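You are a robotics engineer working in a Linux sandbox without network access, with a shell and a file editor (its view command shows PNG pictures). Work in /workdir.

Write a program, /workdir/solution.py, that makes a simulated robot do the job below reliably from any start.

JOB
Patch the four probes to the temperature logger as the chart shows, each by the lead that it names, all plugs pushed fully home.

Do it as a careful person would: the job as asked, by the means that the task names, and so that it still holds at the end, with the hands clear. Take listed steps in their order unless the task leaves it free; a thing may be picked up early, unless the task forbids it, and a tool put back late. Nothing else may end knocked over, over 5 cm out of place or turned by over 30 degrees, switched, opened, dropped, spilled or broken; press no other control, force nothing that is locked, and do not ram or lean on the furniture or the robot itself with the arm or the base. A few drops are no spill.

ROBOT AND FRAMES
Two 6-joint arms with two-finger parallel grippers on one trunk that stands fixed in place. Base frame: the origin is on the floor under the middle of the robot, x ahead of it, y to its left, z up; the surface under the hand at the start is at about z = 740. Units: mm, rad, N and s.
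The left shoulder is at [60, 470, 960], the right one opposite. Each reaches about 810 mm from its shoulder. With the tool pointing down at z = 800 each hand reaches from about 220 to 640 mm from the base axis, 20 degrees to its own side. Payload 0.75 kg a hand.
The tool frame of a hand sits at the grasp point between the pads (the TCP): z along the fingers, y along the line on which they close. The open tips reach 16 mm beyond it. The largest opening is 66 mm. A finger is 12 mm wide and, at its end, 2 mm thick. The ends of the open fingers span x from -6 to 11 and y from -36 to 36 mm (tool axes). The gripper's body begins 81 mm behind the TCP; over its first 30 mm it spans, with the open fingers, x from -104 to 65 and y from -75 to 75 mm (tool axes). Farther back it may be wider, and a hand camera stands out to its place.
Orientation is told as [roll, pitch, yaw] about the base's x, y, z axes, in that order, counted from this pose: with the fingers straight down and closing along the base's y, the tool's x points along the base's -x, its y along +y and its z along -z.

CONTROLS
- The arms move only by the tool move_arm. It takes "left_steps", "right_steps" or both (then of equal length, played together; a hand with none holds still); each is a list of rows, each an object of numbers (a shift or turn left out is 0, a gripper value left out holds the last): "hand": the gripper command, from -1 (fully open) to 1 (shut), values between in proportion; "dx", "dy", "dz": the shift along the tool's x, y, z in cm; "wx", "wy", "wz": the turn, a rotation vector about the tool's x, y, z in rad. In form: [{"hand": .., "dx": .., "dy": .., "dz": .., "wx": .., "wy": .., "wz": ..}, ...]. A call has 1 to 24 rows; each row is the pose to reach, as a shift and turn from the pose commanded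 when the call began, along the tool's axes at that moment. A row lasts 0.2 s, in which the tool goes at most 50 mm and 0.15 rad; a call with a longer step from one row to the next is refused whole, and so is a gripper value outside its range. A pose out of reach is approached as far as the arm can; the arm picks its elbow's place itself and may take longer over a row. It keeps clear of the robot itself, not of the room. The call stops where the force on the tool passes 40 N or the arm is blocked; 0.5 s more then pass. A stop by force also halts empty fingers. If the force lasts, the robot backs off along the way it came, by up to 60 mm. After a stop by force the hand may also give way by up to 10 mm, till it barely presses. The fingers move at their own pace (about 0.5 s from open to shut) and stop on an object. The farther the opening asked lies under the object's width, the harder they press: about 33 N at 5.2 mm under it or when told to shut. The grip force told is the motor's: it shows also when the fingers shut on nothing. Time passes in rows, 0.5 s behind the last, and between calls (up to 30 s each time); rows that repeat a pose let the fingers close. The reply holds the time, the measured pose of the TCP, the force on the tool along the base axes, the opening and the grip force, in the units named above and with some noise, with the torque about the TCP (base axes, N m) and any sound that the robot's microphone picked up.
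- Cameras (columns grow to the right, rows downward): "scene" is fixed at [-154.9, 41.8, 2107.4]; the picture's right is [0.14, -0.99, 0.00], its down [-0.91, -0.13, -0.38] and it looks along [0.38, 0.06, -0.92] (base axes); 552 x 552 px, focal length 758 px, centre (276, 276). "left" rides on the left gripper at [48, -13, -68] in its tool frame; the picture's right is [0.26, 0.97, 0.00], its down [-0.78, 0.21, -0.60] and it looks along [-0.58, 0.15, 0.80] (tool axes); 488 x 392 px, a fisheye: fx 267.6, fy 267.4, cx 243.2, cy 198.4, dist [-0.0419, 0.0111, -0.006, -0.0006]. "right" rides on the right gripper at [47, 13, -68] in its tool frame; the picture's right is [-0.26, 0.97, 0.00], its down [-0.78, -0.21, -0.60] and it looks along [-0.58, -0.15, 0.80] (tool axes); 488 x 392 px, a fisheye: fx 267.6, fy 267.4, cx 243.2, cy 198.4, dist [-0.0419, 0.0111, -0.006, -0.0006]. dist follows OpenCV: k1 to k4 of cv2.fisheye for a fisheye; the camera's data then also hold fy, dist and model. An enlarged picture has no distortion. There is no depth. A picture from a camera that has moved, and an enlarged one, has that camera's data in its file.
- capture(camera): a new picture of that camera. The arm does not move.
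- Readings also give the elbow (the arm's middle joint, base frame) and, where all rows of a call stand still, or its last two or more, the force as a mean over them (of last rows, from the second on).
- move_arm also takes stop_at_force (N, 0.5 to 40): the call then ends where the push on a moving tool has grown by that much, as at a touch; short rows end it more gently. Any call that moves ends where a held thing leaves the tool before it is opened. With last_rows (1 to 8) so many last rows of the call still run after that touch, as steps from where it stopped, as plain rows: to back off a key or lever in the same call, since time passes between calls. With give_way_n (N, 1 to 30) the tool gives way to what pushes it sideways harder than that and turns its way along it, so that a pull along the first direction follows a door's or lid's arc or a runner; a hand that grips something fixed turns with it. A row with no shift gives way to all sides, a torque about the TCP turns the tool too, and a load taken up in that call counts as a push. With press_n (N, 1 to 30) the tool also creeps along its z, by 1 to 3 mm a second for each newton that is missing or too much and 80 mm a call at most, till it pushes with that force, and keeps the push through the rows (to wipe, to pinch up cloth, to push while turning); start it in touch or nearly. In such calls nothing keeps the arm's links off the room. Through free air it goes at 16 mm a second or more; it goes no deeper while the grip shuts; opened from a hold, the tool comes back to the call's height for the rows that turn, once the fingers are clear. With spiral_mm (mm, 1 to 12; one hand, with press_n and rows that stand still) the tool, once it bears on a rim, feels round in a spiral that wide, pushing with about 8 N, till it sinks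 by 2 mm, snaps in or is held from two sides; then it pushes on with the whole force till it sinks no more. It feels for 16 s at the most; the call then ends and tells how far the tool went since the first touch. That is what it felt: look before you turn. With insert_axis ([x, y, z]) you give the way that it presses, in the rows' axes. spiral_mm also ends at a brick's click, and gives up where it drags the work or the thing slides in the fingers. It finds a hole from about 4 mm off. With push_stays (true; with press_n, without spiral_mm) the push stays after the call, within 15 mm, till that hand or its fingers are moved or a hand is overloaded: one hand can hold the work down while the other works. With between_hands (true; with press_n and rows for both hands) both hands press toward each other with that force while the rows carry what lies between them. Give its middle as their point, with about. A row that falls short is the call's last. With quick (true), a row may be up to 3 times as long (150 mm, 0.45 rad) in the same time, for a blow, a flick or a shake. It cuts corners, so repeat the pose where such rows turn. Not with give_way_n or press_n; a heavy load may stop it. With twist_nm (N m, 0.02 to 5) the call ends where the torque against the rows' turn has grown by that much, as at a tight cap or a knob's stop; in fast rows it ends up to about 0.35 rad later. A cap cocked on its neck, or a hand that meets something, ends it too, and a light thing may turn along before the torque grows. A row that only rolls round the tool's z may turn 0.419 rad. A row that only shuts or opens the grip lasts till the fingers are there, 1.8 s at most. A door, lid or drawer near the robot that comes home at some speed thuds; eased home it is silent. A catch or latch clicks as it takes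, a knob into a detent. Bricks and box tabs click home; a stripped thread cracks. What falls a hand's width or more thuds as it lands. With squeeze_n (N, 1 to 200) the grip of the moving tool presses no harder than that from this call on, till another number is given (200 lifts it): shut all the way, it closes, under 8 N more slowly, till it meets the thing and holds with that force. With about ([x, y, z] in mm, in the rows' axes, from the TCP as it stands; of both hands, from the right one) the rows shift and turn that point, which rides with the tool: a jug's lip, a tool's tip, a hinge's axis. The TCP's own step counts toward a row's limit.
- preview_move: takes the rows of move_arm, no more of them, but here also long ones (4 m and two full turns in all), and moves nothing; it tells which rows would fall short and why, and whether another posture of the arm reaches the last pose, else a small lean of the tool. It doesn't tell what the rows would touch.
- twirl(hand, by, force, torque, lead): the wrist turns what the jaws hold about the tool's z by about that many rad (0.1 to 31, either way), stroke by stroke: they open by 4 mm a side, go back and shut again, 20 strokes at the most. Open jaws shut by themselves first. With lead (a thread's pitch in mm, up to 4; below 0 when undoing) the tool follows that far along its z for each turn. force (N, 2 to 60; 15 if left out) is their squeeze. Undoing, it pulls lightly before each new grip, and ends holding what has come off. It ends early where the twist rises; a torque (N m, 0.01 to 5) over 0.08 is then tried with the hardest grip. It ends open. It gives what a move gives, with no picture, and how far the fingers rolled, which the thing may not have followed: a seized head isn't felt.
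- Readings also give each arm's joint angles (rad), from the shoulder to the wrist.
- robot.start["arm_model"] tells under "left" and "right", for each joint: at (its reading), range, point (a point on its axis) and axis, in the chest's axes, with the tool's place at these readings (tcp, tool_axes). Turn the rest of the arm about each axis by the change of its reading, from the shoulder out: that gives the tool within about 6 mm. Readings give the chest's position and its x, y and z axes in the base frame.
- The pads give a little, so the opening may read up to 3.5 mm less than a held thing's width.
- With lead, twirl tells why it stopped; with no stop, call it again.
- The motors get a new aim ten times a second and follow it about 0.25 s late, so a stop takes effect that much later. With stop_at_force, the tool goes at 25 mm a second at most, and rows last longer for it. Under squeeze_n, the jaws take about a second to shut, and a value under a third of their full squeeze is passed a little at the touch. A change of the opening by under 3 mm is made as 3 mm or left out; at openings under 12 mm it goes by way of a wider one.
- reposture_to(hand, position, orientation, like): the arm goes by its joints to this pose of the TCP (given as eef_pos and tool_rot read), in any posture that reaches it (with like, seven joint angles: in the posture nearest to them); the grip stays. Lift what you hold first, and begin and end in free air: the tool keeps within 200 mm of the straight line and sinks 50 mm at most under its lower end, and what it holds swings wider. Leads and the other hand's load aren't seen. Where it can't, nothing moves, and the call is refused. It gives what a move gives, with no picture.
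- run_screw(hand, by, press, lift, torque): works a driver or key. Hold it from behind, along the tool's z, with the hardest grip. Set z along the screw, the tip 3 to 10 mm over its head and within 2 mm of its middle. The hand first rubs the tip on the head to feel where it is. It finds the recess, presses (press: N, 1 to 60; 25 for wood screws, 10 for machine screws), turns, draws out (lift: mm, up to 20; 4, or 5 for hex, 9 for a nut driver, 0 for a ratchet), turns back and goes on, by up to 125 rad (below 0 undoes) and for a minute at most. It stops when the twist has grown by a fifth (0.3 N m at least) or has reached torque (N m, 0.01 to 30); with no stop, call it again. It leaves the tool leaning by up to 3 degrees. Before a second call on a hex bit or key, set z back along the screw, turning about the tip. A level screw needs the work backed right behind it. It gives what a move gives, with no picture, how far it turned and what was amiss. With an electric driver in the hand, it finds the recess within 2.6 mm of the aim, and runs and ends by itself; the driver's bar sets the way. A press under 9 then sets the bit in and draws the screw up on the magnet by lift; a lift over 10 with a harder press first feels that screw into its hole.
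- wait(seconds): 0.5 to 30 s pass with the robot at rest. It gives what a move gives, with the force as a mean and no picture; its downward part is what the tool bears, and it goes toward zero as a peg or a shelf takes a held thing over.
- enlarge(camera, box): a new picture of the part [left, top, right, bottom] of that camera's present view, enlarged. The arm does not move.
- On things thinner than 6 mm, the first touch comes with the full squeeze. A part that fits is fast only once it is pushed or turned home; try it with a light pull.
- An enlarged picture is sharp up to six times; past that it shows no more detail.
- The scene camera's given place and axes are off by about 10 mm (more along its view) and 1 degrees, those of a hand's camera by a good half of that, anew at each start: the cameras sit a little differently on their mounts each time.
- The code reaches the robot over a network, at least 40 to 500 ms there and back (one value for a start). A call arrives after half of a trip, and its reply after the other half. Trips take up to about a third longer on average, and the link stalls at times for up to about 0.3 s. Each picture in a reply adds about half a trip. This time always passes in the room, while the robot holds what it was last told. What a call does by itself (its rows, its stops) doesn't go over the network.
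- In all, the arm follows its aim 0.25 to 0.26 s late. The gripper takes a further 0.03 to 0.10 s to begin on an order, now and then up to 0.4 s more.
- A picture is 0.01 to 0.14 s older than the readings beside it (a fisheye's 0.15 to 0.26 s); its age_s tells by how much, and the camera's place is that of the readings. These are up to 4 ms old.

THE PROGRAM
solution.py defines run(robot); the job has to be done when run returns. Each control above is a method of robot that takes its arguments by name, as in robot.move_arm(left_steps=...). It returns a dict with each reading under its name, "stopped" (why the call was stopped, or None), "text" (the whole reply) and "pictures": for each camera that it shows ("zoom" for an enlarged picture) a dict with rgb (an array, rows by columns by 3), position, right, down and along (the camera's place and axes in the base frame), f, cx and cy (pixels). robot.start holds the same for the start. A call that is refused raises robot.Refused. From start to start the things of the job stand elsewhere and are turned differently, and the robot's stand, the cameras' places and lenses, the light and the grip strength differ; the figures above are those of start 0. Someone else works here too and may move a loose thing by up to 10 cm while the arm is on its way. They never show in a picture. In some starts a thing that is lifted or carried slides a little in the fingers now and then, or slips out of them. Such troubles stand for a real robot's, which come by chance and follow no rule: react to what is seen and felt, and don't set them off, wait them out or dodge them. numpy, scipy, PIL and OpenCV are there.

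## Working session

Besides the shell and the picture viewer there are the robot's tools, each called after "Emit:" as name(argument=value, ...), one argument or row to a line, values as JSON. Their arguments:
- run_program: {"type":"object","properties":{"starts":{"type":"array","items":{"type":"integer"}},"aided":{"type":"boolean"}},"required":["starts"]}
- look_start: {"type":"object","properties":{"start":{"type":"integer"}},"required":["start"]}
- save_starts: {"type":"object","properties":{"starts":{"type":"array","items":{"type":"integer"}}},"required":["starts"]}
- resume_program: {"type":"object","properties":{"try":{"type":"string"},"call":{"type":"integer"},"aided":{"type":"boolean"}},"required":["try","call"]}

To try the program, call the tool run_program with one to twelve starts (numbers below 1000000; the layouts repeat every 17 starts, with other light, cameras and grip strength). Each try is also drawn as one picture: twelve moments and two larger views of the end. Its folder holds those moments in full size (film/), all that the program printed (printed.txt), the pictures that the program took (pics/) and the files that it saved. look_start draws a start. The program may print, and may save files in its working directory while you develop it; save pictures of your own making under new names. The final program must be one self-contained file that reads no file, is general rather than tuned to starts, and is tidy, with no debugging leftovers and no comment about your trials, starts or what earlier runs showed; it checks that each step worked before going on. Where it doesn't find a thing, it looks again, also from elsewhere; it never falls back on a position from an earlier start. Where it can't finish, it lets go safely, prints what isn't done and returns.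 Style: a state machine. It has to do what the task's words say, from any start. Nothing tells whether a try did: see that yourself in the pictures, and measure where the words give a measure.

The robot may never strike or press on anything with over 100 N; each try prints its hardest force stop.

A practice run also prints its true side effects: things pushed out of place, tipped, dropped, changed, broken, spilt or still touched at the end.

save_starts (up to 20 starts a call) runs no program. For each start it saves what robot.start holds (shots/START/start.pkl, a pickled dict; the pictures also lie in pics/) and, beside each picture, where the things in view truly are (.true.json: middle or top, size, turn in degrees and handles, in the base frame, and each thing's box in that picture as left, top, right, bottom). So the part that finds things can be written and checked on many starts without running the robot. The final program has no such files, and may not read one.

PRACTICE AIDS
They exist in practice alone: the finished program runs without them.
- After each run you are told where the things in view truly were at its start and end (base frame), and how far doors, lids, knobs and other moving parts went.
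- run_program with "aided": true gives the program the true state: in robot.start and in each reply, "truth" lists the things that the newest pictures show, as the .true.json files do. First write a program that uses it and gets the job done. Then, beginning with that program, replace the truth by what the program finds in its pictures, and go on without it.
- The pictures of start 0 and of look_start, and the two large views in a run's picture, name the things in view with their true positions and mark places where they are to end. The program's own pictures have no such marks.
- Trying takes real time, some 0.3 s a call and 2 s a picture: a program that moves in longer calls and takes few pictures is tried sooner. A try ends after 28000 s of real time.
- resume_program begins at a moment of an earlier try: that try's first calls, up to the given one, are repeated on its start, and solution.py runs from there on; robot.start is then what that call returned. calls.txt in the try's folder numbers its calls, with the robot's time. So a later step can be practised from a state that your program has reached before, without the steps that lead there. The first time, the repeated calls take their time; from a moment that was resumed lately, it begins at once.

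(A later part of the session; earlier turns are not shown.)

```bash
cd /workdir; cat src/e_vision.py src/f_chart.py
```

```text
# --------------------------------------------------------------------------- finding things in pictures

def in_sight(view, points, margin=1.0):
    """Which points lie in a hand camera's picture and are not hidden by its fingers."""
    to_tool = inv(view.tool)
    hidden = behind_fingers(apply(to_tool, points), apply(to_tool, view.eye), view.gap, margin)
    return view.holds(view.project(points)) & ~hidden


def pixel_scale(view, point):
    """Pixels to a millimetre at a point."""
    return view.focal[0] / max((point - view.eye) @ view.pose[:3, 2], 1.0)


def table_tint(view, boxes):
    """Gains for red, green and blue that turn the table in a picture middle grey; None if it hardly shows."""
    height, width = view.rgb.shape[:2]
    pixels = grid(np.arange(6, width, 12), np.arange(6, height, 12))
    rays = view.rays(pixels)
    points = view.eye + rays * (TABLE_Z - view.eye[2]) / np.minimum(rays[:, 2:], -1e-3)
    bare = in_sight(view, points, 3) & (points[:, 0] > 230) & (points[:, 0] < 600) & (np.abs(points[:, 1] - 30) < 550)
    for box in boxes:
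        bare &= ~box.hides(points, view.eye)
    if bare.sum() < 80:
        return None
    colours = sample(view.rgb, pixels[bare]) + 1
    return 150 / np.median(colours[colours.sum(1) >= np.percentile(colours.sum(1), 40)], 0)


def fit_fingers(view):
    """Where the fingers truly are, as seen by a camera that sits a little off on its mount."""
    image, outline = 100 * np.log(smooth(view.rgb, 0.7) + 30), finger_outline(view.gap)
    steps = np.arange(-13.5, 13.6, 1.5)
    _, start = best_shift(view, image, outline, view.tool, grid(steps, steps, steps) @ view.tool[:3, :3].T, 5)
    return fit_outline(view, image, lambda pose: outline, view.tool, view.pose, [0.007] * 3 + [6] * 3,
                       (12, 8, 5, 3, 2, 1.5), start)


def find_socket_row(view, pale):
    """A first guess at a box's pose: four rings in a row, at the sockets' height."""
    cell = 1.5
    xs, ys = np.arange(340, 680, cell), np.arange(-450, 600, cell)
    centres = grid(xs, ys, [TABLE_Z + SOCKET_Z])
    shown = view.holds(view.project(centres), 8)
    pixels = view.project(centres[shown])
    left, up = (view.project(centres[shown] + axis) - pixels for axis in (Y, Z))
    image = np.log(smooth(view.rgb.mean(-1), 0.8) + 20)

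    def circle(radius):
        spots = [pixels + radius * (np.cos(a) * left + np.sin(a) * up) for a in np.arange(8) * np.pi / 4]
        return np.array([map_coordinates(image, spot.T[::-1], order=1, mode="nearest") for spot in spots])

    hole, bright, rim = circle(0.8).mean(0), circle(6.3), circle(9.9)
    likeness = np.zeros(len(centres), np.float32)
    likeness[shown] = np.maximum(np.sort(bright, 0)[1] - hole, 0) * np.maximum(np.median(bright - rim, 0), 0)
    likeness[shown] *= (np.median(circle(14), 0) > np.log(20 + 66)) == pale
    likeness = cv2.dilate(likeness.reshape(len(xs), len(ys)), np.ones((3, 3))) ** 0.25
    best = -1.0, None
    for yaw, scale in grid(np.radians(np.arange(-30, 30.1, 1.5)), np.arange(0.92, 1.09, 0.02)):
        steps = [np.rint(scale * apply(turn(yaw * Z), socket_place(k))[:2] / cell).astype(int) for k in range(4)]
        total = sum(np.roll(likeness, -step, (0, 1)) for step in steps)
        if total.max() > best[0]:
            middle = view.eye + (centres[total.argmax()] - view.eye) / scale
            best = total.max(), frame(middle) @ turn(yaw * Z)
    return best[1]


def fit_sockets(view, guess, pale, spread, reach, indices=range(4)):
    """Refine a box's pose by its rings."""
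    outline = np.concatenate([socket_outline(index, pale) for index in indices])
    image = 100 * np.log(smooth(view.rgb, 0.8) + 30)
    pivot = guess @ frame(np.mean([socket_place(index) for index in indices], 0))
    reaches = np.r_[np.geomspace(max(reach * pixel_scale(view, pivot[:3, 3]), 2), 1.5, 5), 1.5]
    return fit_outline(view, image, lambda pose: outline[in_sight(view, apply(pose, outline[:, 0]))],
                       guess, pivot, spread, reaches)


def fit_ring_past_plug(view, box, pale, index, plug, span):
    """Shift a box, by up to span (mm) across the line of sight, by what shows of one ring past a plug."""
    outline, image = socket_outline(index, pale), 100 * np.log(smooth(view.rgb, 0.8) + 30)
    centre, eye = apply(box, socket_place(index)), apply(inv(plug), view.eye)

    def outline_at(pose):
        points = apply(pose, outline[:, 0])
        local = apply(inv(plug), points)
        covered = behind_plug(local, eye, 0.4) | behind_rod(local, eye, (15, 25.4), (2.9, 2.9))
        return outline[in_sight(view, points, 0.5) & ~covered]

    sight, scale, start = unit(centre - view.eye), pixel_scale(view, centre), None
    across = unit(np.cross(Z, sight))
    axes = np.stack([across, np.cross(sight, across), sight], 1)
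    if len(outline_at(box)) >= 8:
        steps = np.arange(-span, span + 0.1, 0.5)
        start = best_shift(view, image, outline_at(box), box, grid(steps, steps, [0]) @ axes.T, 0.5 * scale)[1]
    return fit_outline(view, image, outline_at, box, frame(centre, axes), [1e-3] * 3 + [span, span, 0.3],
                       (4, 3, 2, 2), start)


def shown_outline(view, colour, pose):
    outline = plug_outline(apply(inv(pose), view.eye), colour)
    return outline[in_sight(view, apply(pose, outline[:, 0]), -0.5)]


def fit_plug(view, colour, guess, spread, reach, rough=None):
    """Refine a plug's pose; reach (mm) is how far its edges may lie from where they are expected.

    rough holds poses and shifts in the base frame, the best of which is taken to begin with.
    """
    image, scale, start = 16 * np.sqrt(smooth(view.rgb, 0.9) + 8), pixel_scale(view, guess[:3, 3]), None
    if rough:
        tries = [(shown_outline(view, colour, pose)[::2], pose) for pose in rough[0]]
        tries = [best_shift(view, image, outline, pose, rough[1], scale) for outline, pose in tries if len(outline)]
        start = max(tries, key=lambda tried: tried[0], default=(0, None))[1]
    reaches = np.r_[np.geomspace(max(reach * scale, 3), 2, 6), 2]
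    return fit_outline(view, image, lambda pose: shown_outline(view, colour, pose),
                       guess, guess, spread, reaches, start)


def fit_lying_plug(view, colour, guess, span, depth):
    """A plug that is within span (mm) of a guess in the picture and within depth along the line of sight."""
    sight = unit(guess[:3, 3] - view.eye)
    across = unit(np.cross(sight, guess[:3, 0]))
    steps = np.arange(-span, span + 0.1, 1.25)
    shifts = grid(steps, steps, [-depth, 0, depth]) @ np.array([across, np.cross(sight, across), sight])
    poses = [guess @ turn(yaw * Z) for yaw in (-0.16, -0.08, 0, 0.08, 0.16)]
    return fit_plug(view, colour, guess, [0.06, 0.06, 0.3] + [10] * 3, 2, (poses, shifts))


def fit_held_plug(view, colour, held, loose):
    """A plug between the pads; if loose, it may have slid or turned there since it was last seen."""
    guess = view.tool @ held
    if not loose:
        return fit_plug(view, colour, guess, [0.03, 0.08, 0.02, 2, 0.6, 2], 1.5)
    shifts = grid(np.arange(-11, 11.1, 1.1), [0], np.arange(-6.6, 6.7, 1.1)) @ guess[:3, :3].T
    poses = [guess @ turn(pitch * Y) for pitch in np.arange(-0.48, 0.49, 0.08)]
    return fit_plug(view, colour, guess, [0.1, 0.3, 0.04, 6, 1, 6], 1.5, (poses, shifts))


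def fit_seated_plug(view, colour, home):
    """A plug at its socket, and how far it stands out of its place there.

    Its distance from the camera is less sure than its bearing, so that is judged by the line of sight to its front.
    """
    poses = [home @ turn(roll * X) for roll in (0, -0.4, 0.4, 0.8)]
    shifts = np.outer(np.arange(-9, 1.1, 0.75), home[:3, 0])
    fit = fit_plug(view, colour, home, [0.5, 0.03, 0.05, 5, 1, 3], 2, (poses, shifts))
    front = PLUG_HALF[0] * X
    sight = apply(fit.pose, front) - view.eye
    meeting = np.linalg.lstsq(np.stack([home[:3, 0], sight], 1), apply(home, front) - view.eye, rcond=None)[0]
    return fit, meeting[0]


def colours_at(view, colour, points):
    """Of the points in sight, which show a lead's own colour and which another lead's."""
    points = points[in_sight(view, points)]
    if len(points) < 15:
        return np.zeros((2, 1), bool)
    masks = colour_masks(sample(view.rgb, view.project(points))[None])
    return masks[colour], np.any([mask for name, mask in masks.items() if name != colour], 0)


def is_crossed(view, colour, pose):
    """Whether another lead's cord runs over a plug's body."""
    top = grid(range(-15, 16), range(-5, 6, 2), [PLUG_HALF[2]])
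    return colours_at(view, colour, apply(pose, top))[1].mean() > 0.08


def made_out(view, colour, fit):
    """Whether a fit shows a plug; glare can take most of the colour off its top."""
    own, other = colours_at(view, colour, apply(fit.pose, grid(range(-13, 14, 2), range(-4, 5, 2), [PLUG_HALF[2]])))
    share = own.mean() / max(1 - other.mean(), 0.4)
    log("  found", fit.found.mean(), "share", share)
    return share > 0.1 and fit.found.mean() + 0.3 * share > 0.58


def disc(radius):
    return cv2.getStructuringElement(cv2.MORPH_ELLIPSE, (2 * radius + 1,) * 2)


def colour_masks(rgb):
    """For each lead's colour, where a white-balanced picture shows it."""
    rgb = smooth(rgb, 0.6)
    chroma = rgb[..., 0] - rgb[..., 1] + 1j * (rgb[..., 1] - rgb[..., 2])
    vivid = np.abs(chroma) / np.minimum(12 + 0.18 * rgb.max(-1), 30)
    return {name: (vivid > look.vivid) & (np.abs(np.angle(chroma * np.exp(-1j * np.radians(look.hue)))) < 0.45)
            for name, look in COLOURS.items()}


Sighting = namedtuple("Sighting", "pose score")


class TableMap:
    """Pictures laid flat on the table, a millimetre to a cell: rows run along x, columns along y."""

    def __init__(self, views, low, high, height, boxes, border=18):
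        self.corner, self.eye = np.array([*low, height], float), views[0].eye
        xs, ys = np.arange(low[0], high[0]), np.arange(low[1], high[1])
        points = grid(xs, ys, [height])
        rgb = np.full((len(points), 3), 150, np.float32)
        covered = np.zeros(len(points), np.uint8)
        for view in views:
            pixels = view.project(points)
            seen = view.holds(pixels)
            covered |= seen
            for box in boxes:
                seen &= ~box.hides(points, view.eye, -12)
            blur = 0.3 * pixel_scale(view, points[len(points) // 2 + len(ys) // 2])
            rgb[seen] = sample(smooth(view.rgb, blur), pixels[seen])
        self.rgb = rgb.reshape(len(xs), len(ys), 3)
        self.masks = colour_masks(self.rgb)
        self.inland = cv2.erode(covered.reshape(len(xs), len(ys)), disc(border), borderValue=0) > 0

    def points(self, mask):
        return self.corner + np.pad(np.argwhere(mask), ((0, 0), (0, 1)))

    def clutter(self, colour):
        """Points of all leads but one."""
        return self.points(np.any([mask for name, mask in self.masks.items() if name != colour], 0))

    def cord_spots(self, colour, start):
        """Poses along a lead's cord, where it runs straight and no other lead is near.

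        They point along the cord toward its end at start, and the farthest from there comes first.
        """
        mask = self.masks[colour].astype(np.uint8)
        cord = self.points(mask > cv2.dilate(cv2.morphologyEx(mask, cv2.MORPH_OPEN, disc(5)), disc(4)))
        places, ways = [], []
        for near in (cord[norm(cord - point, axis=1) < 13] for point in cord[::12]):
            if len(near) > 40:
                spreads, axes = np.linalg.eigh(np.cov(near.T))
                if spreads[1] < 5 and spreads[2] > 35:
                    places.append(near.mean(0))
                    ways.append(axes[:, 2])
        if not places:
            return []
        places, clutter, spots = np.array(places), self.clutter(colour), []
        apart = distance_matrix(places, places) + 0.1
        lengths = shortest_path(minimum_spanning_tree(apart), directed=False,
                                indices=np.argmin(norm(places - start, axis=1)))
        for k in np.argsort(-lengths):
            if np.all(norm(clutter - places[k], axis=1) > 19):
                way = ways[k] * np.sum((places - places[k]) @ ways[k] * (lengths[k] - lengths) * (apart[k] < 40))
                spots.append(frame(places[k]) @ turn(np.arctan2(way[1], way[0]) * Z))
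        return spots

    def plugs(self, colour):
        """What looks like plugs of a colour, the best first."""
        mask = cv2.morphologyEx(self.masks[colour].astype(np.float32), cv2.MORPH_CLOSE, disc(5))
        dark = np.clip((90 - self.rgb.max(-1)) / 40, 0, 1)
        solid = cv2.blur(mask, (13, 13)) > 0.7
        count, labels = cv2.connectedComponents(cv2.dilate(solid.astype(np.uint8), np.ones((9, 9))))
        sightings = []
        for label in range(1, count):
            cells = np.argwhere(labels == label)
            if len(cells) > 2500 or not self.inland[tuple(cells.mean(0).astype(int))]:
                continue
            low = np.maximum(cells.min(0) - 48, 0)
            window = tuple(slice(a, b) for a, b in zip(low, cells.max(0) + 49))
            best = 0.0, None
            for yaw in np.arange(0, 2 * np.pi, np.pi / 24):
                shape, boot = plug_stencils(yaw)
                scores = cv2.filter2D(mask[window], -1, shape) + cv2.filter2D(dark[window], -1, boot)
                scores *= labels[window] == label
                if scores.max() > best[0]:
                    cell = low + np.unravel_index(scores.argmax(), scores.shape)
                    best = scores.max(), frame(self.corner + [*cell, 0]) @ turn(yaw * Z)
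            if best[0] > 0.6:
                sightings.append(Sighting(best[1], best[0]))
        return sorted(sightings, key=lambda sighting: -sighting.score)

    def lies_over(self, upper, lower):
        """Whether one colour's cord cuts another's in two, and so crosses over it."""
        def pieces(mask):
            _, _, stats, _ = cv2.connectedComponentsWithStats(mask.astype(np.uint8))
            return np.sum(stats[1:, cv2.CC_STAT_AREA] > 40)

        under = cv2.dilate(self.masks[lower].astype(np.uint8), np.ones((2, 2)))
        over = cv2.dilate(self.masks[upper].astype(np.uint8), np.ones((5, 5)))
        bridge = over & cv2.dilate(under, np.ones((31, 31)))
        _, labels = cv2.connectedComponents(under | bridge)
        return any(pieces(under & (labels == label)) > 1 for label in np.unique(labels[under > 0]))


def plug_stencils(yaw):
    """Weights for a lead's colour and for black round a plug that points along yaw."""
    cells = np.arange(-46, 47)
    x, y = apply(turn(-yaw * Z), grid(cells, cells, [0]))[:, :2].T

    def patch(back, front, inner, outer):
        inside = (x >= back) & (x <= front) & (np.abs(y) >= inner) & (np.abs(y) <= outer)
        return (inside / inside.sum()).reshape(len(cells), -1).astype(np.float32)

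    body = 0.25 * patch(-14.5, 14.5, 0, 2.5) + 0.75 * patch(-14.5, 14.5, 3.5, 6.5)
    bare = 0.6 * patch(-15, 15, 11, 15) + 0.3 * patch(18, 24, 0, 7) + 0.3 * patch(-24, -18, 0, 7)
    cord = 0.5 * (patch(-44, -27, 0, 7) - patch(27, 44, 0, 7))
    return body - bare + cord, 0.15 * (patch(-24, -17, 0, 3) - patch(17, 24, 0, 3))
# --------------------------------------------------------------------------- reading the chart

def word_shape(rgb):
    """The lettering in an upright patch, cut to its bounds and scaled to a common size."""
    grey = smooth(rgb.mean(-1), 0.7)
    light_ink = np.mean(grey) > np.median(grey)
    ink = cv2.morphologyEx(grey, cv2.MORPH_TOPHAT if light_ink else cv2.MORPH_BLACKHAT, disc(len(grey) // 5))
    ink = np.clip(ink / max(np.percentile(ink, 97), 1e-3), 0, 1)
    rows = np.flatnonzero(np.mean(ink > 0.5, 1) > 0.3 * np.mean(ink > 0.5, 1).max())
    if len(rows) < 4:
        return np.zeros(16 * 72)
    runs = np.split(rows, np.flatnonzero(np.diff(rows) > 3) + 1)
    rows = max(runs, key=len)
    ink = ink[rows[0]:rows[-1] + 1]
    columns = np.flatnonzero(np.mean(ink > 0.5, 0) > 0.08)
    shape = smooth(cv2.resize(ink[:, columns[0]:columns[-1] + 1], (72, 16), interpolation=cv2.INTER_AREA), 1.2)
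    return unit(shape.ravel() - shape.mean())


def label_shape(view, socket):
    """The lettering above a socket."""
    spots = grid([0], np.arange(27, -27, -0.3), np.arange(36, 16, -0.3)).reshape(180, -1, 3).swapaxes(0, 1)
    return word_shape(sample(view.rgb, view.project(apply(socket, spots))))


def find_chart_rows(view):
    """The colours of the chart's bars from the top down, and the map from (along a bar, row) to pixels."""
    paper = view.rgb.reshape(-1, 3)
    paper = np.median(paper[paper.sum(1) >= np.percentile(paper.sum(1), 85)], 0)
    ahead = view.eye + 500 * view.rays(np.array(view.rgb.shape[1::-1]) / 2)
    up, right = view.project([ahead + Z, ahead - Y]) - view.project(ahead)
    candidates = []
    for colour, mask in colour_masks(view.rgb * (190 / paper)).items():
        count, labels, stats, _ = cv2.connectedComponentsWithStats(mask.astype(np.uint8))
        bars = []
        for label in sorted(range(1, count), key=lambda k: -stats[k, cv2.CC_STAT_AREA])[:5]:
            pixels = np.argwhere(labels == label)[:, ::-1].astype(float)
            if len(pixels) > 60:
                axis = np.linalg.eigh(np.cov(pixels.T))[1][:, 1]
                along = (pixels - pixels.mean(0)) @ axis * np.sign(axis @ right)
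                ends = np.outer([along.min(), along.max()], axis * np.sign(axis @ right))
                bars.append((colour, pixels.mean(0) + ends))
        candidates.append(bars)
    lattice, best = grid(range(4), (0, 1))[:, ::-1].astype(np.float32), (0.03, None)
    for bars in product(*candidates):
        bars = sorted(bars, key=lambda bar: -bar[1].mean(0) @ up)
        ends = np.concatenate([bar[1] for bar in bars]).astype(np.float32)
        warp = cv2.findHomography(lattice, ends)[0]
        if warp is not None:
            miss = np.abs(cv2.perspectiveTransform(lattice[None], warp)[0] - ends).max() / norm(ends[1] - ends[0])
            if miss < best[0]:
                best = miss, ([bar[0] for bar in bars], warp)
    return best[1]


def on_chart(warp, alongs, rows):
    spots = np.stack(np.meshgrid(alongs, rows), -1).astype(np.float32)
    return cv2.perspectiveTransform(spots, warp)


def read_chart(view, labels):
    """For each colour, its socket on the probe box and on the logger; None where that is not plain.

    labels holds the shapes of the four labels of each box, the probe box's first.
    """
    rows = find_chart_rows(view)
    if rows is None:
        return None
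    colours, warp = rows
    columns = []
    for shapes, alongs in zip(labels, (np.arange(-1.09, -0.04, 0.005), np.arange(1.02, 1.58, 0.005))):
        words = [word_shape(sample(view.rgb, on_chart(warp, alongs, row + np.arange(-0.5, 0.3, 0.015))))
                 for row in range(4)]
        likeness = np.array(words) @ np.transpose(shapes)
        ranking = sorted(permutations(range(4)), key=lambda order: -likeness[range(4), order].sum())
        best, second = (likeness[range(4), order] for order in ranking[:2])
        if np.sort(best)[1] < 0.75 or best.sum() - second.sum() < 0.05:
            return None
        columns.append(ranking[0])
    return dict(zip(colours, zip(*columns)))
```

```bash
cd /workdir; cat dev/pushes.py; cat dev/lg.py; cat dev/heard.py; cat dev/ed.py; python3 dev/lg.py 021_start3 100 135 | cut -c1-220
```

```text
import sys,re,glob
for run in sys.argv[1:]:
  for d in sorted(glob.glob(f'/workdir/runs/{run}*')):
    L=open(d+'/debug.txt').read().split('\n'); out=[]
    for i,l in enumerate(L):
        if '] PUSH' in l:
            j=i+1; snap=None; f=None
            while j<len(L) and re.search(r'\] (press|held|ring|tip|bias)',L[j]) :
                if 'press' in L[j]:
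                    m=re.search(r'\((.*?)\)',L[j]).group(1).replace(' ','')
                    if m!='0,0,0': f=m
                    if 'snap' in L[j]: snap=m
                j+=1
            pre=next(x for x in L[i::-1] if '] held' in x); tip0=next(x for x in L[i::-1] if '] tip' in x); tip=[x for x in L[i:j] if '] tip' in x]
            br=lambda s,k: ' '.join(re.findall(r'\[[^\]]*\]',s)[k].split())
            w=l.split(); print('  ',d[-7:],w[0],w[3][:3],w[7],w[10][:3],'snap' if snap else 'FAIL',snap or f,br(pre,2),br(tip0,1),br(tip0,2),'->',tip and br(tip[-1],1)+br(tip[-1],2))
    print('   inspect',[l.split()[-1] for l in L if '] inspect' in l])
import re,sys
# lg.py run a b [exclude regex]
ex=sys.argv[4] if len(sys.argv)>4 else 'found|lying|ring|seen|APPROACH|GRIP|RECOVER|LIFT|BRING'
for l in open(f'/workdir/runs/{sys.argv[1]}/debug.txt'):
    m=re.match(r'\[(\d+)\]',l)
    if m and int(sys.argv[2])<=int(m[1])<=int(sys.argv[3]) and not re.search(ex,l): print(re.sub(r' +',' ',l.strip().replace(' plug for socket','').replace(' of the',''))[:120])
import sys,glob; sys.path.insert(0,'/workdir/dev')
from logger import load
for d in sorted(glob.glob(f'/workdir/runs/{sys.argv[1]}*')):
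    states=[(int(l.split(']')[0][1:]),l.split('] ')[1].strip()) for l in open(d+'/debug.txt') if l.split('] ')[-1][:3].isupper() and 'SETBACK' not in l and l[0]=='[']
    for n,name,kw,r in load(d,False):
        if name!='note' and (r.get('heard') and 'snap' not in str(r['heard']) or r.get('stopped')):
            print(d[14:],n,r.get('heard'),(r.get('stopped') or '')[:70],'|',[s for k,s in states if k<n][-1][:60])
def sub(f,a,b):
    s=open(f).read(); assert s.count(a)==1,(f,a,s.count(a)); open(f,'w').write(s.replace(a,b))
def between(f,a,b,new):
    s=open(f).read(); i=s.index(a); j=s.index(b,i) if b else len(s); open(f,'w').write(s[:i]+new+s[j:])
[100] held [-5.3 -0.4 15.2] [-3.2 4.2 17.8] 0.05 12.9
[100] tip [-14.1 -1.6 0.7] [ 0.1 0.4 -0.2] F [-6. -4.7 1.3]
[102] held [-5.2 -0.4 15.1] [-3.1 4.3 18.2] 0.05 12.9
[102] tip [-9. 1. 0.9] [0.1 0.1 0.1] F [-6. -5.1 1.9]
[104] held [-5.2 -0.4 15.2] [-3.2 4.2 18. ] 0.05 12.9
[104] tip [-3.8 -0.1 -0.1] [-0.4 -0.2 0.2] F [-5.5 -4. 1.2]
[104] PUSH the blue 4 logger
[105] press 3.0 (1, 0, 0) [-0.6 0.7 -3. ] [-10.3 -5.7 3.1] None None
[106] press 3.0 (3, 0, 0) [-0.7 0.9 -3.3] [-12. -4.4 1.1] None None
[107] press 3.0 (6, 0, 0) [-0.7 0.9 -3.3] [-13.8 -4.5 0.2] None None
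[108] press 3.0 (10, 0, 0) [-0.5 0.9 -3.5] [-15.9 -1. 2. ] None None
[109] press -0.46 (0, 0, 0) [-1.3 -0.2 -4.8] [ 3.9 4.7 -3.8] None None
[110] held [-5.2 -0.4 15.1] [-3.1 4.3 18.2] 0.05 12.9
[110] tip [-1.4 0.1 -5. ] [-1. 0.3 0.4] F [ 3.9 4.7 -3.8]
[110] SETBACK the blue 4 logger did not go home
[111] press -18 (0, 0, 0) [-16.8 -1.4 -6.6] [ 6.2 5.7 -2.8] None None
[113] held [-5.3 -0.3 15.3] [-3.3 4.1 17.9] 0.04 12.9
[114] ALIGN the blue 4 logger
[116] held [-5.2 -0.4 15.2] [-3.2 4.2 17.9] 0.05 12.9
[116] tip [-22.4 5. 7.6] [ 0.4 0.1 -0.1] F [0.3 0.7 3.3]
[118] held [-5.2 -0.4 15.2] [-3.2 4.2 18. ] 0.05 12.9
[118] tip [-15.9 0.5 1.3] [ 0.4 -0.3 0.4] F [-0.4 -0.4 2.4]
[120] held [-5.2 -0.4 15.2] [-3.1 4.2 17.9] 0.05 12.9
[120] tip [-9.3 -1.7 -0.7] [-0.3 -0. -0. ] F [-5.3 -4.6 1. ]
[122] held [-5.2 -0.4 15.2] [-3.2 4.2 17.9] 0.05 12.9
[122] tip [-4.8 -0.4 -0.3] [ 0.2 0.2 -0.2] F [-6. -4.4 1.5]
[122] PUSH the blue 4 logger
[123] press 3.0 (1, 0, 0) [0.1 0.8 0.1] [-11.1 -6.7 4.5] None None
[124] press 3.07 (3, 0, 0) [ 0.1 0.8 -0.1] [-13.5 -8.3 5.8] None None
[125] press 3.15 (6, 0, 0) [ 0.2 1. -0. ] [-14.5 -6.5 5. ] None None
[126] press 3.23 (10, 0, 0) [0.5 1.1 0.1] [-17.4 -4.5 5.4] None None
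[127] press 0.53 (0, 0, 0) [3.4 0.9 1.1] [ 5.1 3.6 -1.3] None None
[128] held [-5.2 -0.4 14.9] [-3.3 4.4 15.7] 0.04 12.9
[128] tip [3.3 0.9 2.3] [ 0.3 -2.2 -0.3] F [ 5.1 3.6 -1.3]
[128] SETBACK the blue 4 logger did not go home
[129] press -1.69 (-2, 0, 0) [-5.6 3.6 -0.1] [ 5.7 4.8 -3.4] None None
[130] press -18 (0, 0, 0) [-16.4 1.1 -3.8] [ 5.9 6.3 -4.2] None None
[132] held [-5.3 -0.3 15. ] [-3.3 4.4 15.7] 0.04 12.9
[133] ALIGN the blue 4 logger
[135] held [-5.3 -0.4 15. ] [-3.4 4.3 15.6] 0.04 12.9
[135] tip [-22.2 5.1 8.5] [ 0.7 -0.2 0.2] F [0.1 0.4 3.8]
```

```bash
cd /workdir; python3 dev/pushes.py 021 | cut -c1-200
```

```text
   _start1 [87] blu 3 pro snap 16,0,0 [-5. 1.3 21.3] [-1.3 -0.2 -0.2] [ 0.1 -0.5 -0.3] -> []
   _start1 [108] blu 4 log snap 13,0,0 [-1.1 2.2 20. ] [-4.2 -0. -0.6] [-0.2 0. 0. ] -> []
   _start1 [164] gre 4 pro snap 16,0,0 [-4.5 3.2 23.2] [-1.3 -1.2 -0.5] [ 0.3 0.2 -0.2] -> []
   _start1 [185] gre 2 log snap 13,0,0 [-2.9 4.1 17. ] [-4. -0.7 0.1] [ 0.1 0.1 -0. ] -> []
   _start1 [358] yel 1 pro snap 13,0,0 [-1.8 1.9 24.1] [-2.4 1.1 0.7] [ 0. -0.2 0. ] -> []
   _start1 [378] yel 3 log snap 13,0,0 [ 1. 5.6 20.4] [-4.4 -0.5 -0.2] [-0.1 0. 0.3] -> []
   _start1 [438] red 2 pro snap 16,0,0 [-1.9 2.7 21.5] [-2.8 0.3 -0.2] [ 0. 0.2 -0.2] -> []
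   _start1 [459] red 1 log snap 16,0,0 [ 0.3 3.2 19.3] [-5.5 0.8 0.1] [-0.2 0.4 -0. ] -> []
   inspect ['9.91', '10.03', '9.98', '9.83', '9.94', '9.3', '9.57', '10.04']
   inspect []
   start16 [82] gre 4 pro snap 16,0,0 [-2.3 4.6 15.7] [-5. 0.7 0.3] [-0. 0.2 0. ] -> []
   start16 [103] gre 2 log snap 19,0,-4 [-1. 4.5 18.1] [-5.8 0.2 0.1] [-0.1 0. -0.1] -> []
   start16 [185] red 2 pro snap 10,0,0 [-0.3 2. 22.5] [-5.1 -0.2 -0.5] [ 0.6 -0. 0. ] -> []
   start16 [206] red 1 log snap 19,0,-4 [-1.3 3.9 11.5] [0.1 0.9 0.3] [ 0.3 -0.6 0.1] -> []
   start16 [284] yel 1 pro snap 13,0,0 [-7.2 0.1 9.8] [-4. -0.3 -0.4] [0.1 0. 0. ] -> []
   start16 [304] yel 3 log snap 21,0,5 [-1.8 2. 11. ] [-4.8 -0.1 -0.1] [-0.3 0.6 -0.4] -> []
   start16 [359] blu 3 pro snap 13,0,0 [ 1.6 5.7 19.3] [-4.5 0. -0.5] [ 0.1 -0.4 0.2] -> []
   start16 [379] blu 4 log snap 13,0,0 [-0.5 5.6 19.6] [-4.3 0.4 -0.7] [-0.5 0.1 0.1] -> []
   start16 [409] yel 3 log FAIL 23,-4,0 [-0.8 1.7 22.1] [ 9.6 -1.1 0.8] [-0.8 -1.2 -0.1] -> []
   start16 [437] yel 3 log snap 19,0,-4 [-1. 1.3 18.7] [-4.1 0.7 0.2] [ 0. 0.2 -0.3] -> []
   inspect ['9.54', '10.03', '10.01', '9.86', '9.52', '9.74', '8.9', '9.58', '10.0', '10.04', '9.94', '9.74', '9.86', '9.82', '10.07']
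   _start3 [84] blu 3 pro snap 13,0,0 [-2.3 4.5 21.8] [-4.6 -0.4 -0. ] [-0. -0.2 -0.1] -> []
   _start3 [104] blu 4 log FAIL 10,0,0 [-3.2 4.2 18. ] [-3.8 -0.1 -0.1] [-0.4 -0.2 0.2] -> []
   _start3 [122] blu 4 log FAIL 10,0,0 [-3.2 4.2 17.9] [-4.8 -0.4 -0.3] [ 0.2 0.2 -0.2] -> []
   _start3 [141] blu 4 log FAIL 10,0,0 [-3.3 4.3 15.7] [-5. 0.5 -0.8] [-0.2 0.2 -0. ] -> []
   _start3 [160] blu 4 log FAIL 10,0,0 [-3.3 4.4 15.4] [-4.4 -0.5 -0.2] [0. 0.2 0.2] -> []
   _start3 [203] blu 4 log FAIL 10,0,0 [-1.9 5. 20.4] [-5. 0.2 0. ] [-0.5 -0. -0.2] -> []
   _start3 [224] blu 4 log snap 13,0,0 [-1.9 5. 20.3] [-2.2 0.3 -0.2] [ 0.4 -0.3 0. ] -> []
   _start3 [277] yel 1 pro snap 13,0,0 [-1.8 3.9 21.8] [-1.7 1.1 -0.4] [-0.2 -0.2 0.1] -> []
   _start3 [297] yel 3 log snap 13,0,0 [-4.9 5.2 19.9] [-4.9 -0.4 -0.1] [-0.2 -0.3 0. ] -> []
   _start3 [348] red 2 pro snap 13,0,0 [-3.3 3.9 22.5] [-2.8 0.5 0.5] [ 0.6 -0.4 -0.4] -> []
   _start3 [370] red 1 log snap 16,0,0 [-1.6 0.4 20.8] [-1.8 1.3 0.2] [ 0.3 0.3 -0.1] -> []
   _start3 [427] gre 4 pro snap 16,0,0 [-2. 3.4 17. ] [-0.7 -0.6 0.7] [-0.3 -0.2 0.1] -> []
   _start3 [450] gre 2 log snap 13,0,0 [-3.4 2.5 21.8] [-2.5 -0.6 -1.6] [-0.4 -0.5 0.5] -> []
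   inspect ['9.82', '9.92', '9.8', '9.89', '9.76', '9.77', '9.81', '9.79']
   _start4 [98] yel 1 pro FAIL 10,0,0 [-5.9 0.4 9.8] [-2.7 0.4 0.7] [-0. -0. -0.] -> []
   _start4 [116] yel 1 pro FAIL 10,0,0 [-6.1 0.3 8.4] [-5.3 0. -0.7] [ 0.2 -0. 0.2] -> []
   _start4 [136] yel 1 pro FAIL 10,0,0 [-5.8 0.6 8.7] [-1.9 -0.4 0.4] [-0. 0.3 0.1] -> []
   _start4 [156] yel 1 pro FAIL 10,0,0 [-5.9 0.5 8.5] [-1.6 1. -0.2] [0.3 0. 0. ] -> []
   _start4 [215] blu 3 pro FAIL 10,0,0 [-1.2 4.6 15.9] [-4.5 -0. -0.6] [ 0.1 0. -0.2] -> []
   _start4 [235] blu 3 pro FAIL 10,0,0 [-1.1 4.7 15.9] [-4. -0.3 0.5] [ 0.2 0.2 -0.1] -> []
   _start4 [254] blu 3 pro snap 16,0,0 [-1.5 4.4 15.5] [-3.8 0.1 -0.6] [ 0.4 -0.1 -0.3] -> []
   _start4 [275] blu 4 log snap 13,0,0 [-0.8 3. 21.1] [-4.6 0.4 -0. ] [-0.1 0.1 -0.3] -> []
   _start4 [328] yel 1 pro snap 16,0,0 [-3.4 2.8 17.1] [-4.7 0.6 0.5] [ 0. -0.6 0.1] -> []
   _start4 [351] yel 3 log snap 18,0,0 [-2.2 3.3 19.7] [-2.6 0.2 -0.5] [ 0.5 -0.3 0. ] -> []
   _start4 [406] red 2 pro snap 13,0,0 [-3.6 3.2 15.5] [-3.7 0.1 -0.5] [-0.1 -0.2 0.1] -> []
   _start4 [426] red 1 log snap 13,0,0 [-0.4 4.5 19.5] [-3.7 -0.4 -0.7] [-0. -0.3 0.3] -> []
   _start4 [479] gre 4 pro snap 16,0,0 [-4.3 3.5 16.4] [-0.9 -1.2 -0.1] [-0. -0.2 -0.1] -> []
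   _start4 [502] gre 2 log snap 13,0,0 [ 0.7 4. 19.4] [-3.7 0.5 -1.5] [-0. 0.3 -0. ] -> []
   inspect ['9.68', '9.76', '9.84', '9.83', '9.7', '9.57', '9.61', '9.82']
   _start7 [131] blu 3 pro snap 13,0,0 [-0.1 4.7 17. ] [-3.6 -0. -0.1] [-0. -0.3 0.1] -> []
   _start7 [151] blu 4 log snap 24,0,-7 [-5. 2.7 18.2] [-4.9 -0.7 0.5] [-0.2 0.2 -0.2] -> []
   _start7 [212] gre 4 pro snap 13,0,0 [-2.6 3.9 9.2] [-2.9 0. -0.6] [ 0.4 -0.2 -0.1] -> []
   _start7 [232] gre 2 log snap 18,0,0 [-1.6 3.8 20.1] [-4.6 -0.1 0.2] [ 0.1 0.3 -0.3] -> []
   _start7 [301] red 2 pro snap 13,0,0 [-2.3 5. 15.7] [-4.3 -0.3 0.8] [0.1 0. 0.2] -> []
   _start7 [321] red 1 log FAIL 10,0,0 [-0.3 4.2 19.8] [-4.5 0.6 -0.4] [-0.2 0.5 -0.1] -> []
   _start7 [342] red 1 log FAIL 10,0,0 [ 0. 4.4 20. ] [-2.8 -0.9 -1.7] [-0.6 0.2 -0.6] -> []
   _start7 [361] red 1 log snap 13,0,0 [ 0.2 4.5 20.2] [-4.4 0.6 0.6] [-0.1 0.4 -0.1] -> []
   _start7 [412] yel 1 pro snap 13,0,0 [-4.3 2.9 16.3] [-4.8 0.5 0.3] [0.1 0.2 0.6] -> []
   _start7 [434] yel 3 log snap 20,0,-7 [-5.2 3.5 10.8] [-2.7 -0.1 -0.7] [-0.1 -0.3 0.2] -> []
   inspect ['9.58', '9.3', '9.49', '9.5', '9.67', '9.82', '9.41', '9.84']
   _start8 [135] red 2 pro snap 16,0,0 [-5.9 2.5 10.5] [-4.7 -0.2 -0.5] [-0. -0.2 -0.1] -> []
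   _start8 [182] red 1 log snap 16,0,0 [-3.9 4. 17.9] [-2.9 -1. 0.1] [-0.2 -0.3 0.1] -> []
   _start8 [234] blu 3 pro snap 13,0,0 [-4.4 4.2 13.5] [-4.5 0.8 0. ] [ 0.2 0.3 -0.1] -> []
   _start8 [256] blu 4 log snap 16,0,0 [-4.4 5.2 16.9] [-2.6 -1.5 -0.3] [-0.5 -0.5 0.2] -> []
   _start8 [315] yel 1 pro snap 13,0,0 [-6.2 1.2 20.5] [-1.4 0.1 -0.2] [ 0.3 0.2 -0. ] -> []
   _start8 [359] yel 3 log snap 16,0,0 [ 0.3 1. 21.7] [-4.9 0.5 0.4] [-0.3 0.2 0.2] -> []
   _start8 [413] gre 4 pro snap 16,0,0 [-3.5 3.9 19.4] [-2.3 0.7 -1.1] [ 0.3 0.1 -0.2] -> []
   _start8 [436] gre 2 log snap 16,0,0 [-1.9 4.5 19.2] [-1.8 0.5 -0. ] [-0. 0.1 0.1] -> []
   inspect ['9.72', '9.85', '9.84', '9.83', '9.73', '9.98', '9.91', '9.9']
   _start9 [85] gre 4 pro snap 13,0,0 [-1.5 5. 19.1] [-2.2 -0.1 1.1] [-0. 0. 0.] -> []
   _start9 [105] gre 2 log snap 13,0,0 [-0.5 4.1 18.9] [-3.9 0.8 0.1] [ 0.2 -0.4 0.3] -> []
   _start9 [184] blu 3 pro snap 13,0,0 [-0.1 5.2 19.2] [-1.3 1.4 -0.7] [-0. -0. -0.] -> []
   _start9 [206] blu 4 log snap 13,0,0 [-1.4 2.8 18.4] [-1.5 0.3 0.2] [ 0.2 0.1 -0.2] -> []
   _start9 [294] red 2 pro snap 13,0,0 [-1.3 1.1 20.4] [-3.8 -0.3 0.1] [ 0.1 -0.1 -0.1] -> []
   _start9 [329] red 1 log snap 16,0,0 [-2.5 3.6 18.5] [-4.1 0.2 -0.8] [-0. 0.4 0. ] -> []
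   _start9 [383] yel 1 pro snap 16,0,0 [-1.3 4.3 20.2] [-2.1 -1. 1. ] [ 0. 0.1 -0. ] -> []
   _start9 [406] yel 3 log snap 16,0,0 [-1.9 3.5 19.4] [-2.9 0.5 -0.7] [ 0.1 -0.4 -0.2] -> []
   _start9 [435] gre 2 log FAIL 30,0,0 [-5.3 -0.2 20. ] [10.8 0.1 0. ] [-0. -1.4 -0.2] -> []
   _start9 [470] gre 2 log snap 13,0,0 [-3.6 0.5 20.9] [-3. -0.6 0.5] [-0.3 0. -0. ] -> []
   inspect ['9.91', '9.93', '9.97', '9.87', '9.8', '9.06', '9.92', '9.87', '9.96', '9.83', '9.68', '9.73', '9.6', '9.73']
```

```bash
cd /workdir; python3 dev/lg.py 021_start3 135 235 'found|lying|seen|APPROACH|GRIP|RECOVER|LIFT|BRING|held'| cut -c1-220
```

```text
[135] ring [-0.4 0.5 -0.7] 1.0 46
[135] tip [-22.2 5.1 8.5] [ 0.7 -0.2 0.2] F [0.1 0.4 3.8]
[137] ring [ 0.2 -0.3 0.5] 1.0 42
[137] tip [-17.2 -1.1 -0.8] [ 0.4 -0.2 -0. ] F [-0.9 0.6 2.1]
[139] ring [0. 0.3 0. ] 0.94 36
[139] tip [-9.4 -1.3 -0.3] [-0.1 0.1 0.1] F [-5.3 -4.4 2.3]
[141] ring [0.1 0.2 0.2] 0.84 31
[141] tip [-5. 0.5 -0.8] [-0.2 0.2 -0. ] F [-7. -5.5 1.5]
[141] PUSH the blue 4 logger
[142] press 3.0 (1, 0, 0) [-0.5 -0.7 -0.4] [-10.4 -7. 5.1] None None
[143] press 3.0 (3, 0, 0) [-0.6 -0.5 -0.5] [-11. -4.9 5. ] None None
[144] press 3.0 (6, 0, 0) [-0.5 -0.4 -0.6] [-11.4 -2.4 5.8] None None
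[145] press 3.0 (10, 0, 0) [-0.3 -0.3 -0.7] [-17.9 -3.3 6.2] None None
[146] press -0.27 (0, 0, 0) [-0.9 1.5 -0.9] [ 2.5 3.2 -1.4] None None
[147] ring [-0.1 -0.1 -0.1] 0.86 29
[147] tip [-0.9 1.5 -0.6] [-0.5 -0.1 -0.4] F [ 2.5 3.2 -1.4]
[147] SETBACK the blue 4 logger did not go home
[148] press -5.87 (-2, 0, 0) [-9.2 0.9 -3.9] [ 6.7 4.9 -3.4] None None
[149] press -18 (0, 0, 0) [-15.8 -3.1 -6.2] [ 7.6 5.4 -3.7] None None
[152] ALIGN the blue 4 logger
[154] ring [-0.4 0. -0.5] 1.0 48
[154] tip [-22.9 5.4 8. ] [ 0.7 -0.5 0.2] F [1.2 1.3 1.9]
[156] ring [ 0.2 -0.2 0.4] 1.0 44
[156] tip [-17. -1.1 -0.1] [ 0.4 -0.3 0. ] F [0.1 0.5 2.1]
[158] ring [0.2 0.3 0.3] 0.94 36
[158] tip [-8.3 -0.6 -0.6] [0. 0. 0.1] F [-6.2 -4.7 0.9]
[160] ring [-0. 0.1 -0.1] 0.87 30
[160] tip [-4.4 -0.5 -0.2] [0. 0.2 0.2] F [-5.9 -4.2 1.4]
[160] PUSH the blue 4 logger
[161] press 3.0 (1, 0, 0) [0. 0. 0.3] [-12.9 -8.3 5.7] None None
[162] press 3.05 (3, 0, 0) [0.1 0.1 0.2] [-14.4 -7. 4.4] None None
[163] press 3.13 (6, 0, 0) [0.3 0.2 0.2] [-13.9 -5.6 4.6] None None
[164] press 3.33 (10, 0, 0) [0.5 0.4 0.3] [-20.5 -6.8 4.4] None None
[165] press 0.54 (0, 0, 0) [2.6 0.6 1.5] [ 1.4 0.3 -1.4] None None
[166] ring [0.1 0.1 0.1] 1.0 13
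[166] tip [2.4 0.6 2.8] [-0. -1.7 -0.1] F [ 1.4 0.3 -1.4]
[166] SETBACK the blue 4 logger did not go home
[167] press -2.62 (-2, 0, 0) [-1.3 0.4 2.4] [5.9 2.1 0.2] None None
[168] press -18 (0, 0, 0) [-15.9 -0.1 -4.2] [ 7.4 6.3 -4. ] None None
[170] LAY_DOWN the blue 4 logger
[172] laid [ 375.9 -235.5 748.6] [-1.6 -0.2 5.9]
[175] SURVEY None
[180] ranks [('b', (0, False, 0, np.int64(0))), ('y', (0, True, 1, np.int64(0))), ('g', (0, True, 1, np.int64(0))), ('r'
[183] grip [-2.5 0. -3.9] [ -0. 0. -22.9] 25.0 0.0 112.34
[188] off [ 2. -1.3 -17.8]
[189] at [-0.5 -1.5 -2.7] [-2.4 -1.3 6.9]
[190] gap 13.3
[195] ALIGN the blue 4 logger
[197] ring [-0.4 -1.3 -0.3] 1.0 44
[197] tip [-24.8 7.2 7.6] [0.6 0.3 1. ] F [-0.1 0.5 3. ]
[199] ring [ 0.3 -0.2 0.5] 1.0 36
[199] tip [-15.6 -1.4 0.5] [0.6 0. 0.3] F [-0.1 0. 1.9]
[201] ring [-0. 0.3 -0.1] 1.0 33
[201] tip [-8.8 -0.7 0.3] [-0.2 -0. 0.2] F [-6. -4.3 1.5]
[203] ring [0. 0.1 0.1] 1.0 29
[203] tip [-5. 0.2 0. ] [-0.5 -0. -0.2] F [-6.2 -5.2 2.6]
[203] PUSH the blue 4 logger
[204] press 3.0 (1, 0, 0) [-0. 0.5 -3.2] [-10.1 -5. 2. ] None None
[205] press 3.0 (3, 0, 0) [ 0.1 0.6 -3.4] [-8.6 -2.8 2.9] None None
[206] press 3.09 (6, 0, 0) [ 0.2 0.8 -3.6] [-12.9 -3.4 4. ] None None
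[207] press 3.18 (10, 0, 0) [ 0.3 0.8 -3.7] [-18.2 -5.1 3.4] None None
[208] press 0.29 (0, 0, 0) [ 0.1 1.6 -4.3] [ 2.6 3.5 -1.5] None None
[209] ring [ 0.1 -0.1 0.2] 1.0 37
[209] tip [-0. 1.8 -4.4] [-0.5 0.1 -0.1] F [ 2.6 3.5 -1.5]
[209] SETBACK the blue 4 logger did not go home
[210] press -5.02 (-2, 0, 0) [-8.5 2.1 -5. ] [ 6.3 5.6 -3.3] None None
[211] press -18 (0, 0, 0) [-16.2 -1.9 -6.9] [ 6.8 6.2 -4.2] None None
[214] ALIGN the blue 4 logger
[216] ring [-0.5 -0.3 -0.8] 1.0 44
[216] tip [-24.3 5.7 7.8] [ 0.5 -0.3 0.6] F [0.8 1. 2.2]
[218] ring [ 0.3 -0.2 0.6] 1.0 36
[218] tip [-16.8 -1.8 -0.6] [ 0.4 -0.3 -0.2] F [-1.3 -0.5 3.2]
[220] ring [0.1 0.4 0. ] 1.0 35
[220] tip [-9.4 -0.7 -1.1] [ 0.2 0.4 -0. ] F [-5.5 -5. 1.9]
[222] ring [-0.1 0.1 -0.2] 1.0 26
[222] tip [-4.4 -1. -0.3] [-0.5 -0.2 -0. ] F [-4.7 -4. 3. ]
[224] ring [ 0.2 -0. 0.4] 1.0 24
[224] tip [-2.2 0.3 -0.2] [ 0.4 -0.3 0. ] F [-4.9 -3.6 1.7]
[224] PUSH the blue 4 logger
[225] press 3.0 (1, 0, 0) [1.4 0.3 0.5] [-9.2 -4.9 4.1] None None
[226] press 4.38 (3, 0, 0) [2.4 0.6 0.7] [-10.4 -5.3 5. ] None None
[227] press 5.39 (6, 0, 0) [4.2 0.7 0.5] [-12.4 -3.6 5.6] None None
[228] press 7.19 (10, 0, 0) [4.9 0.8 0.4] [-19.8 -8.3 4.8] None None
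[229] press 7.87 (13, 0, 0) [9.5 0.8 0.7] [-15.9 -3.3 0.6] snap None
[230] press 9.5 (0, 0, 0) [9.3 0.6 0.8] [1. 1.6 4.1] None None
[231] ring [0.1 0.2 0.1] 1.0 10
[231] tip [9. 0.8 1.5] [ 0.3 -1.6 0.2] F [1. 1.6 4.1]
[231] bias right [-1.1 0.2 1.2]
[231] RELEASE the blue 4 logger
[234] SURVEY None
```

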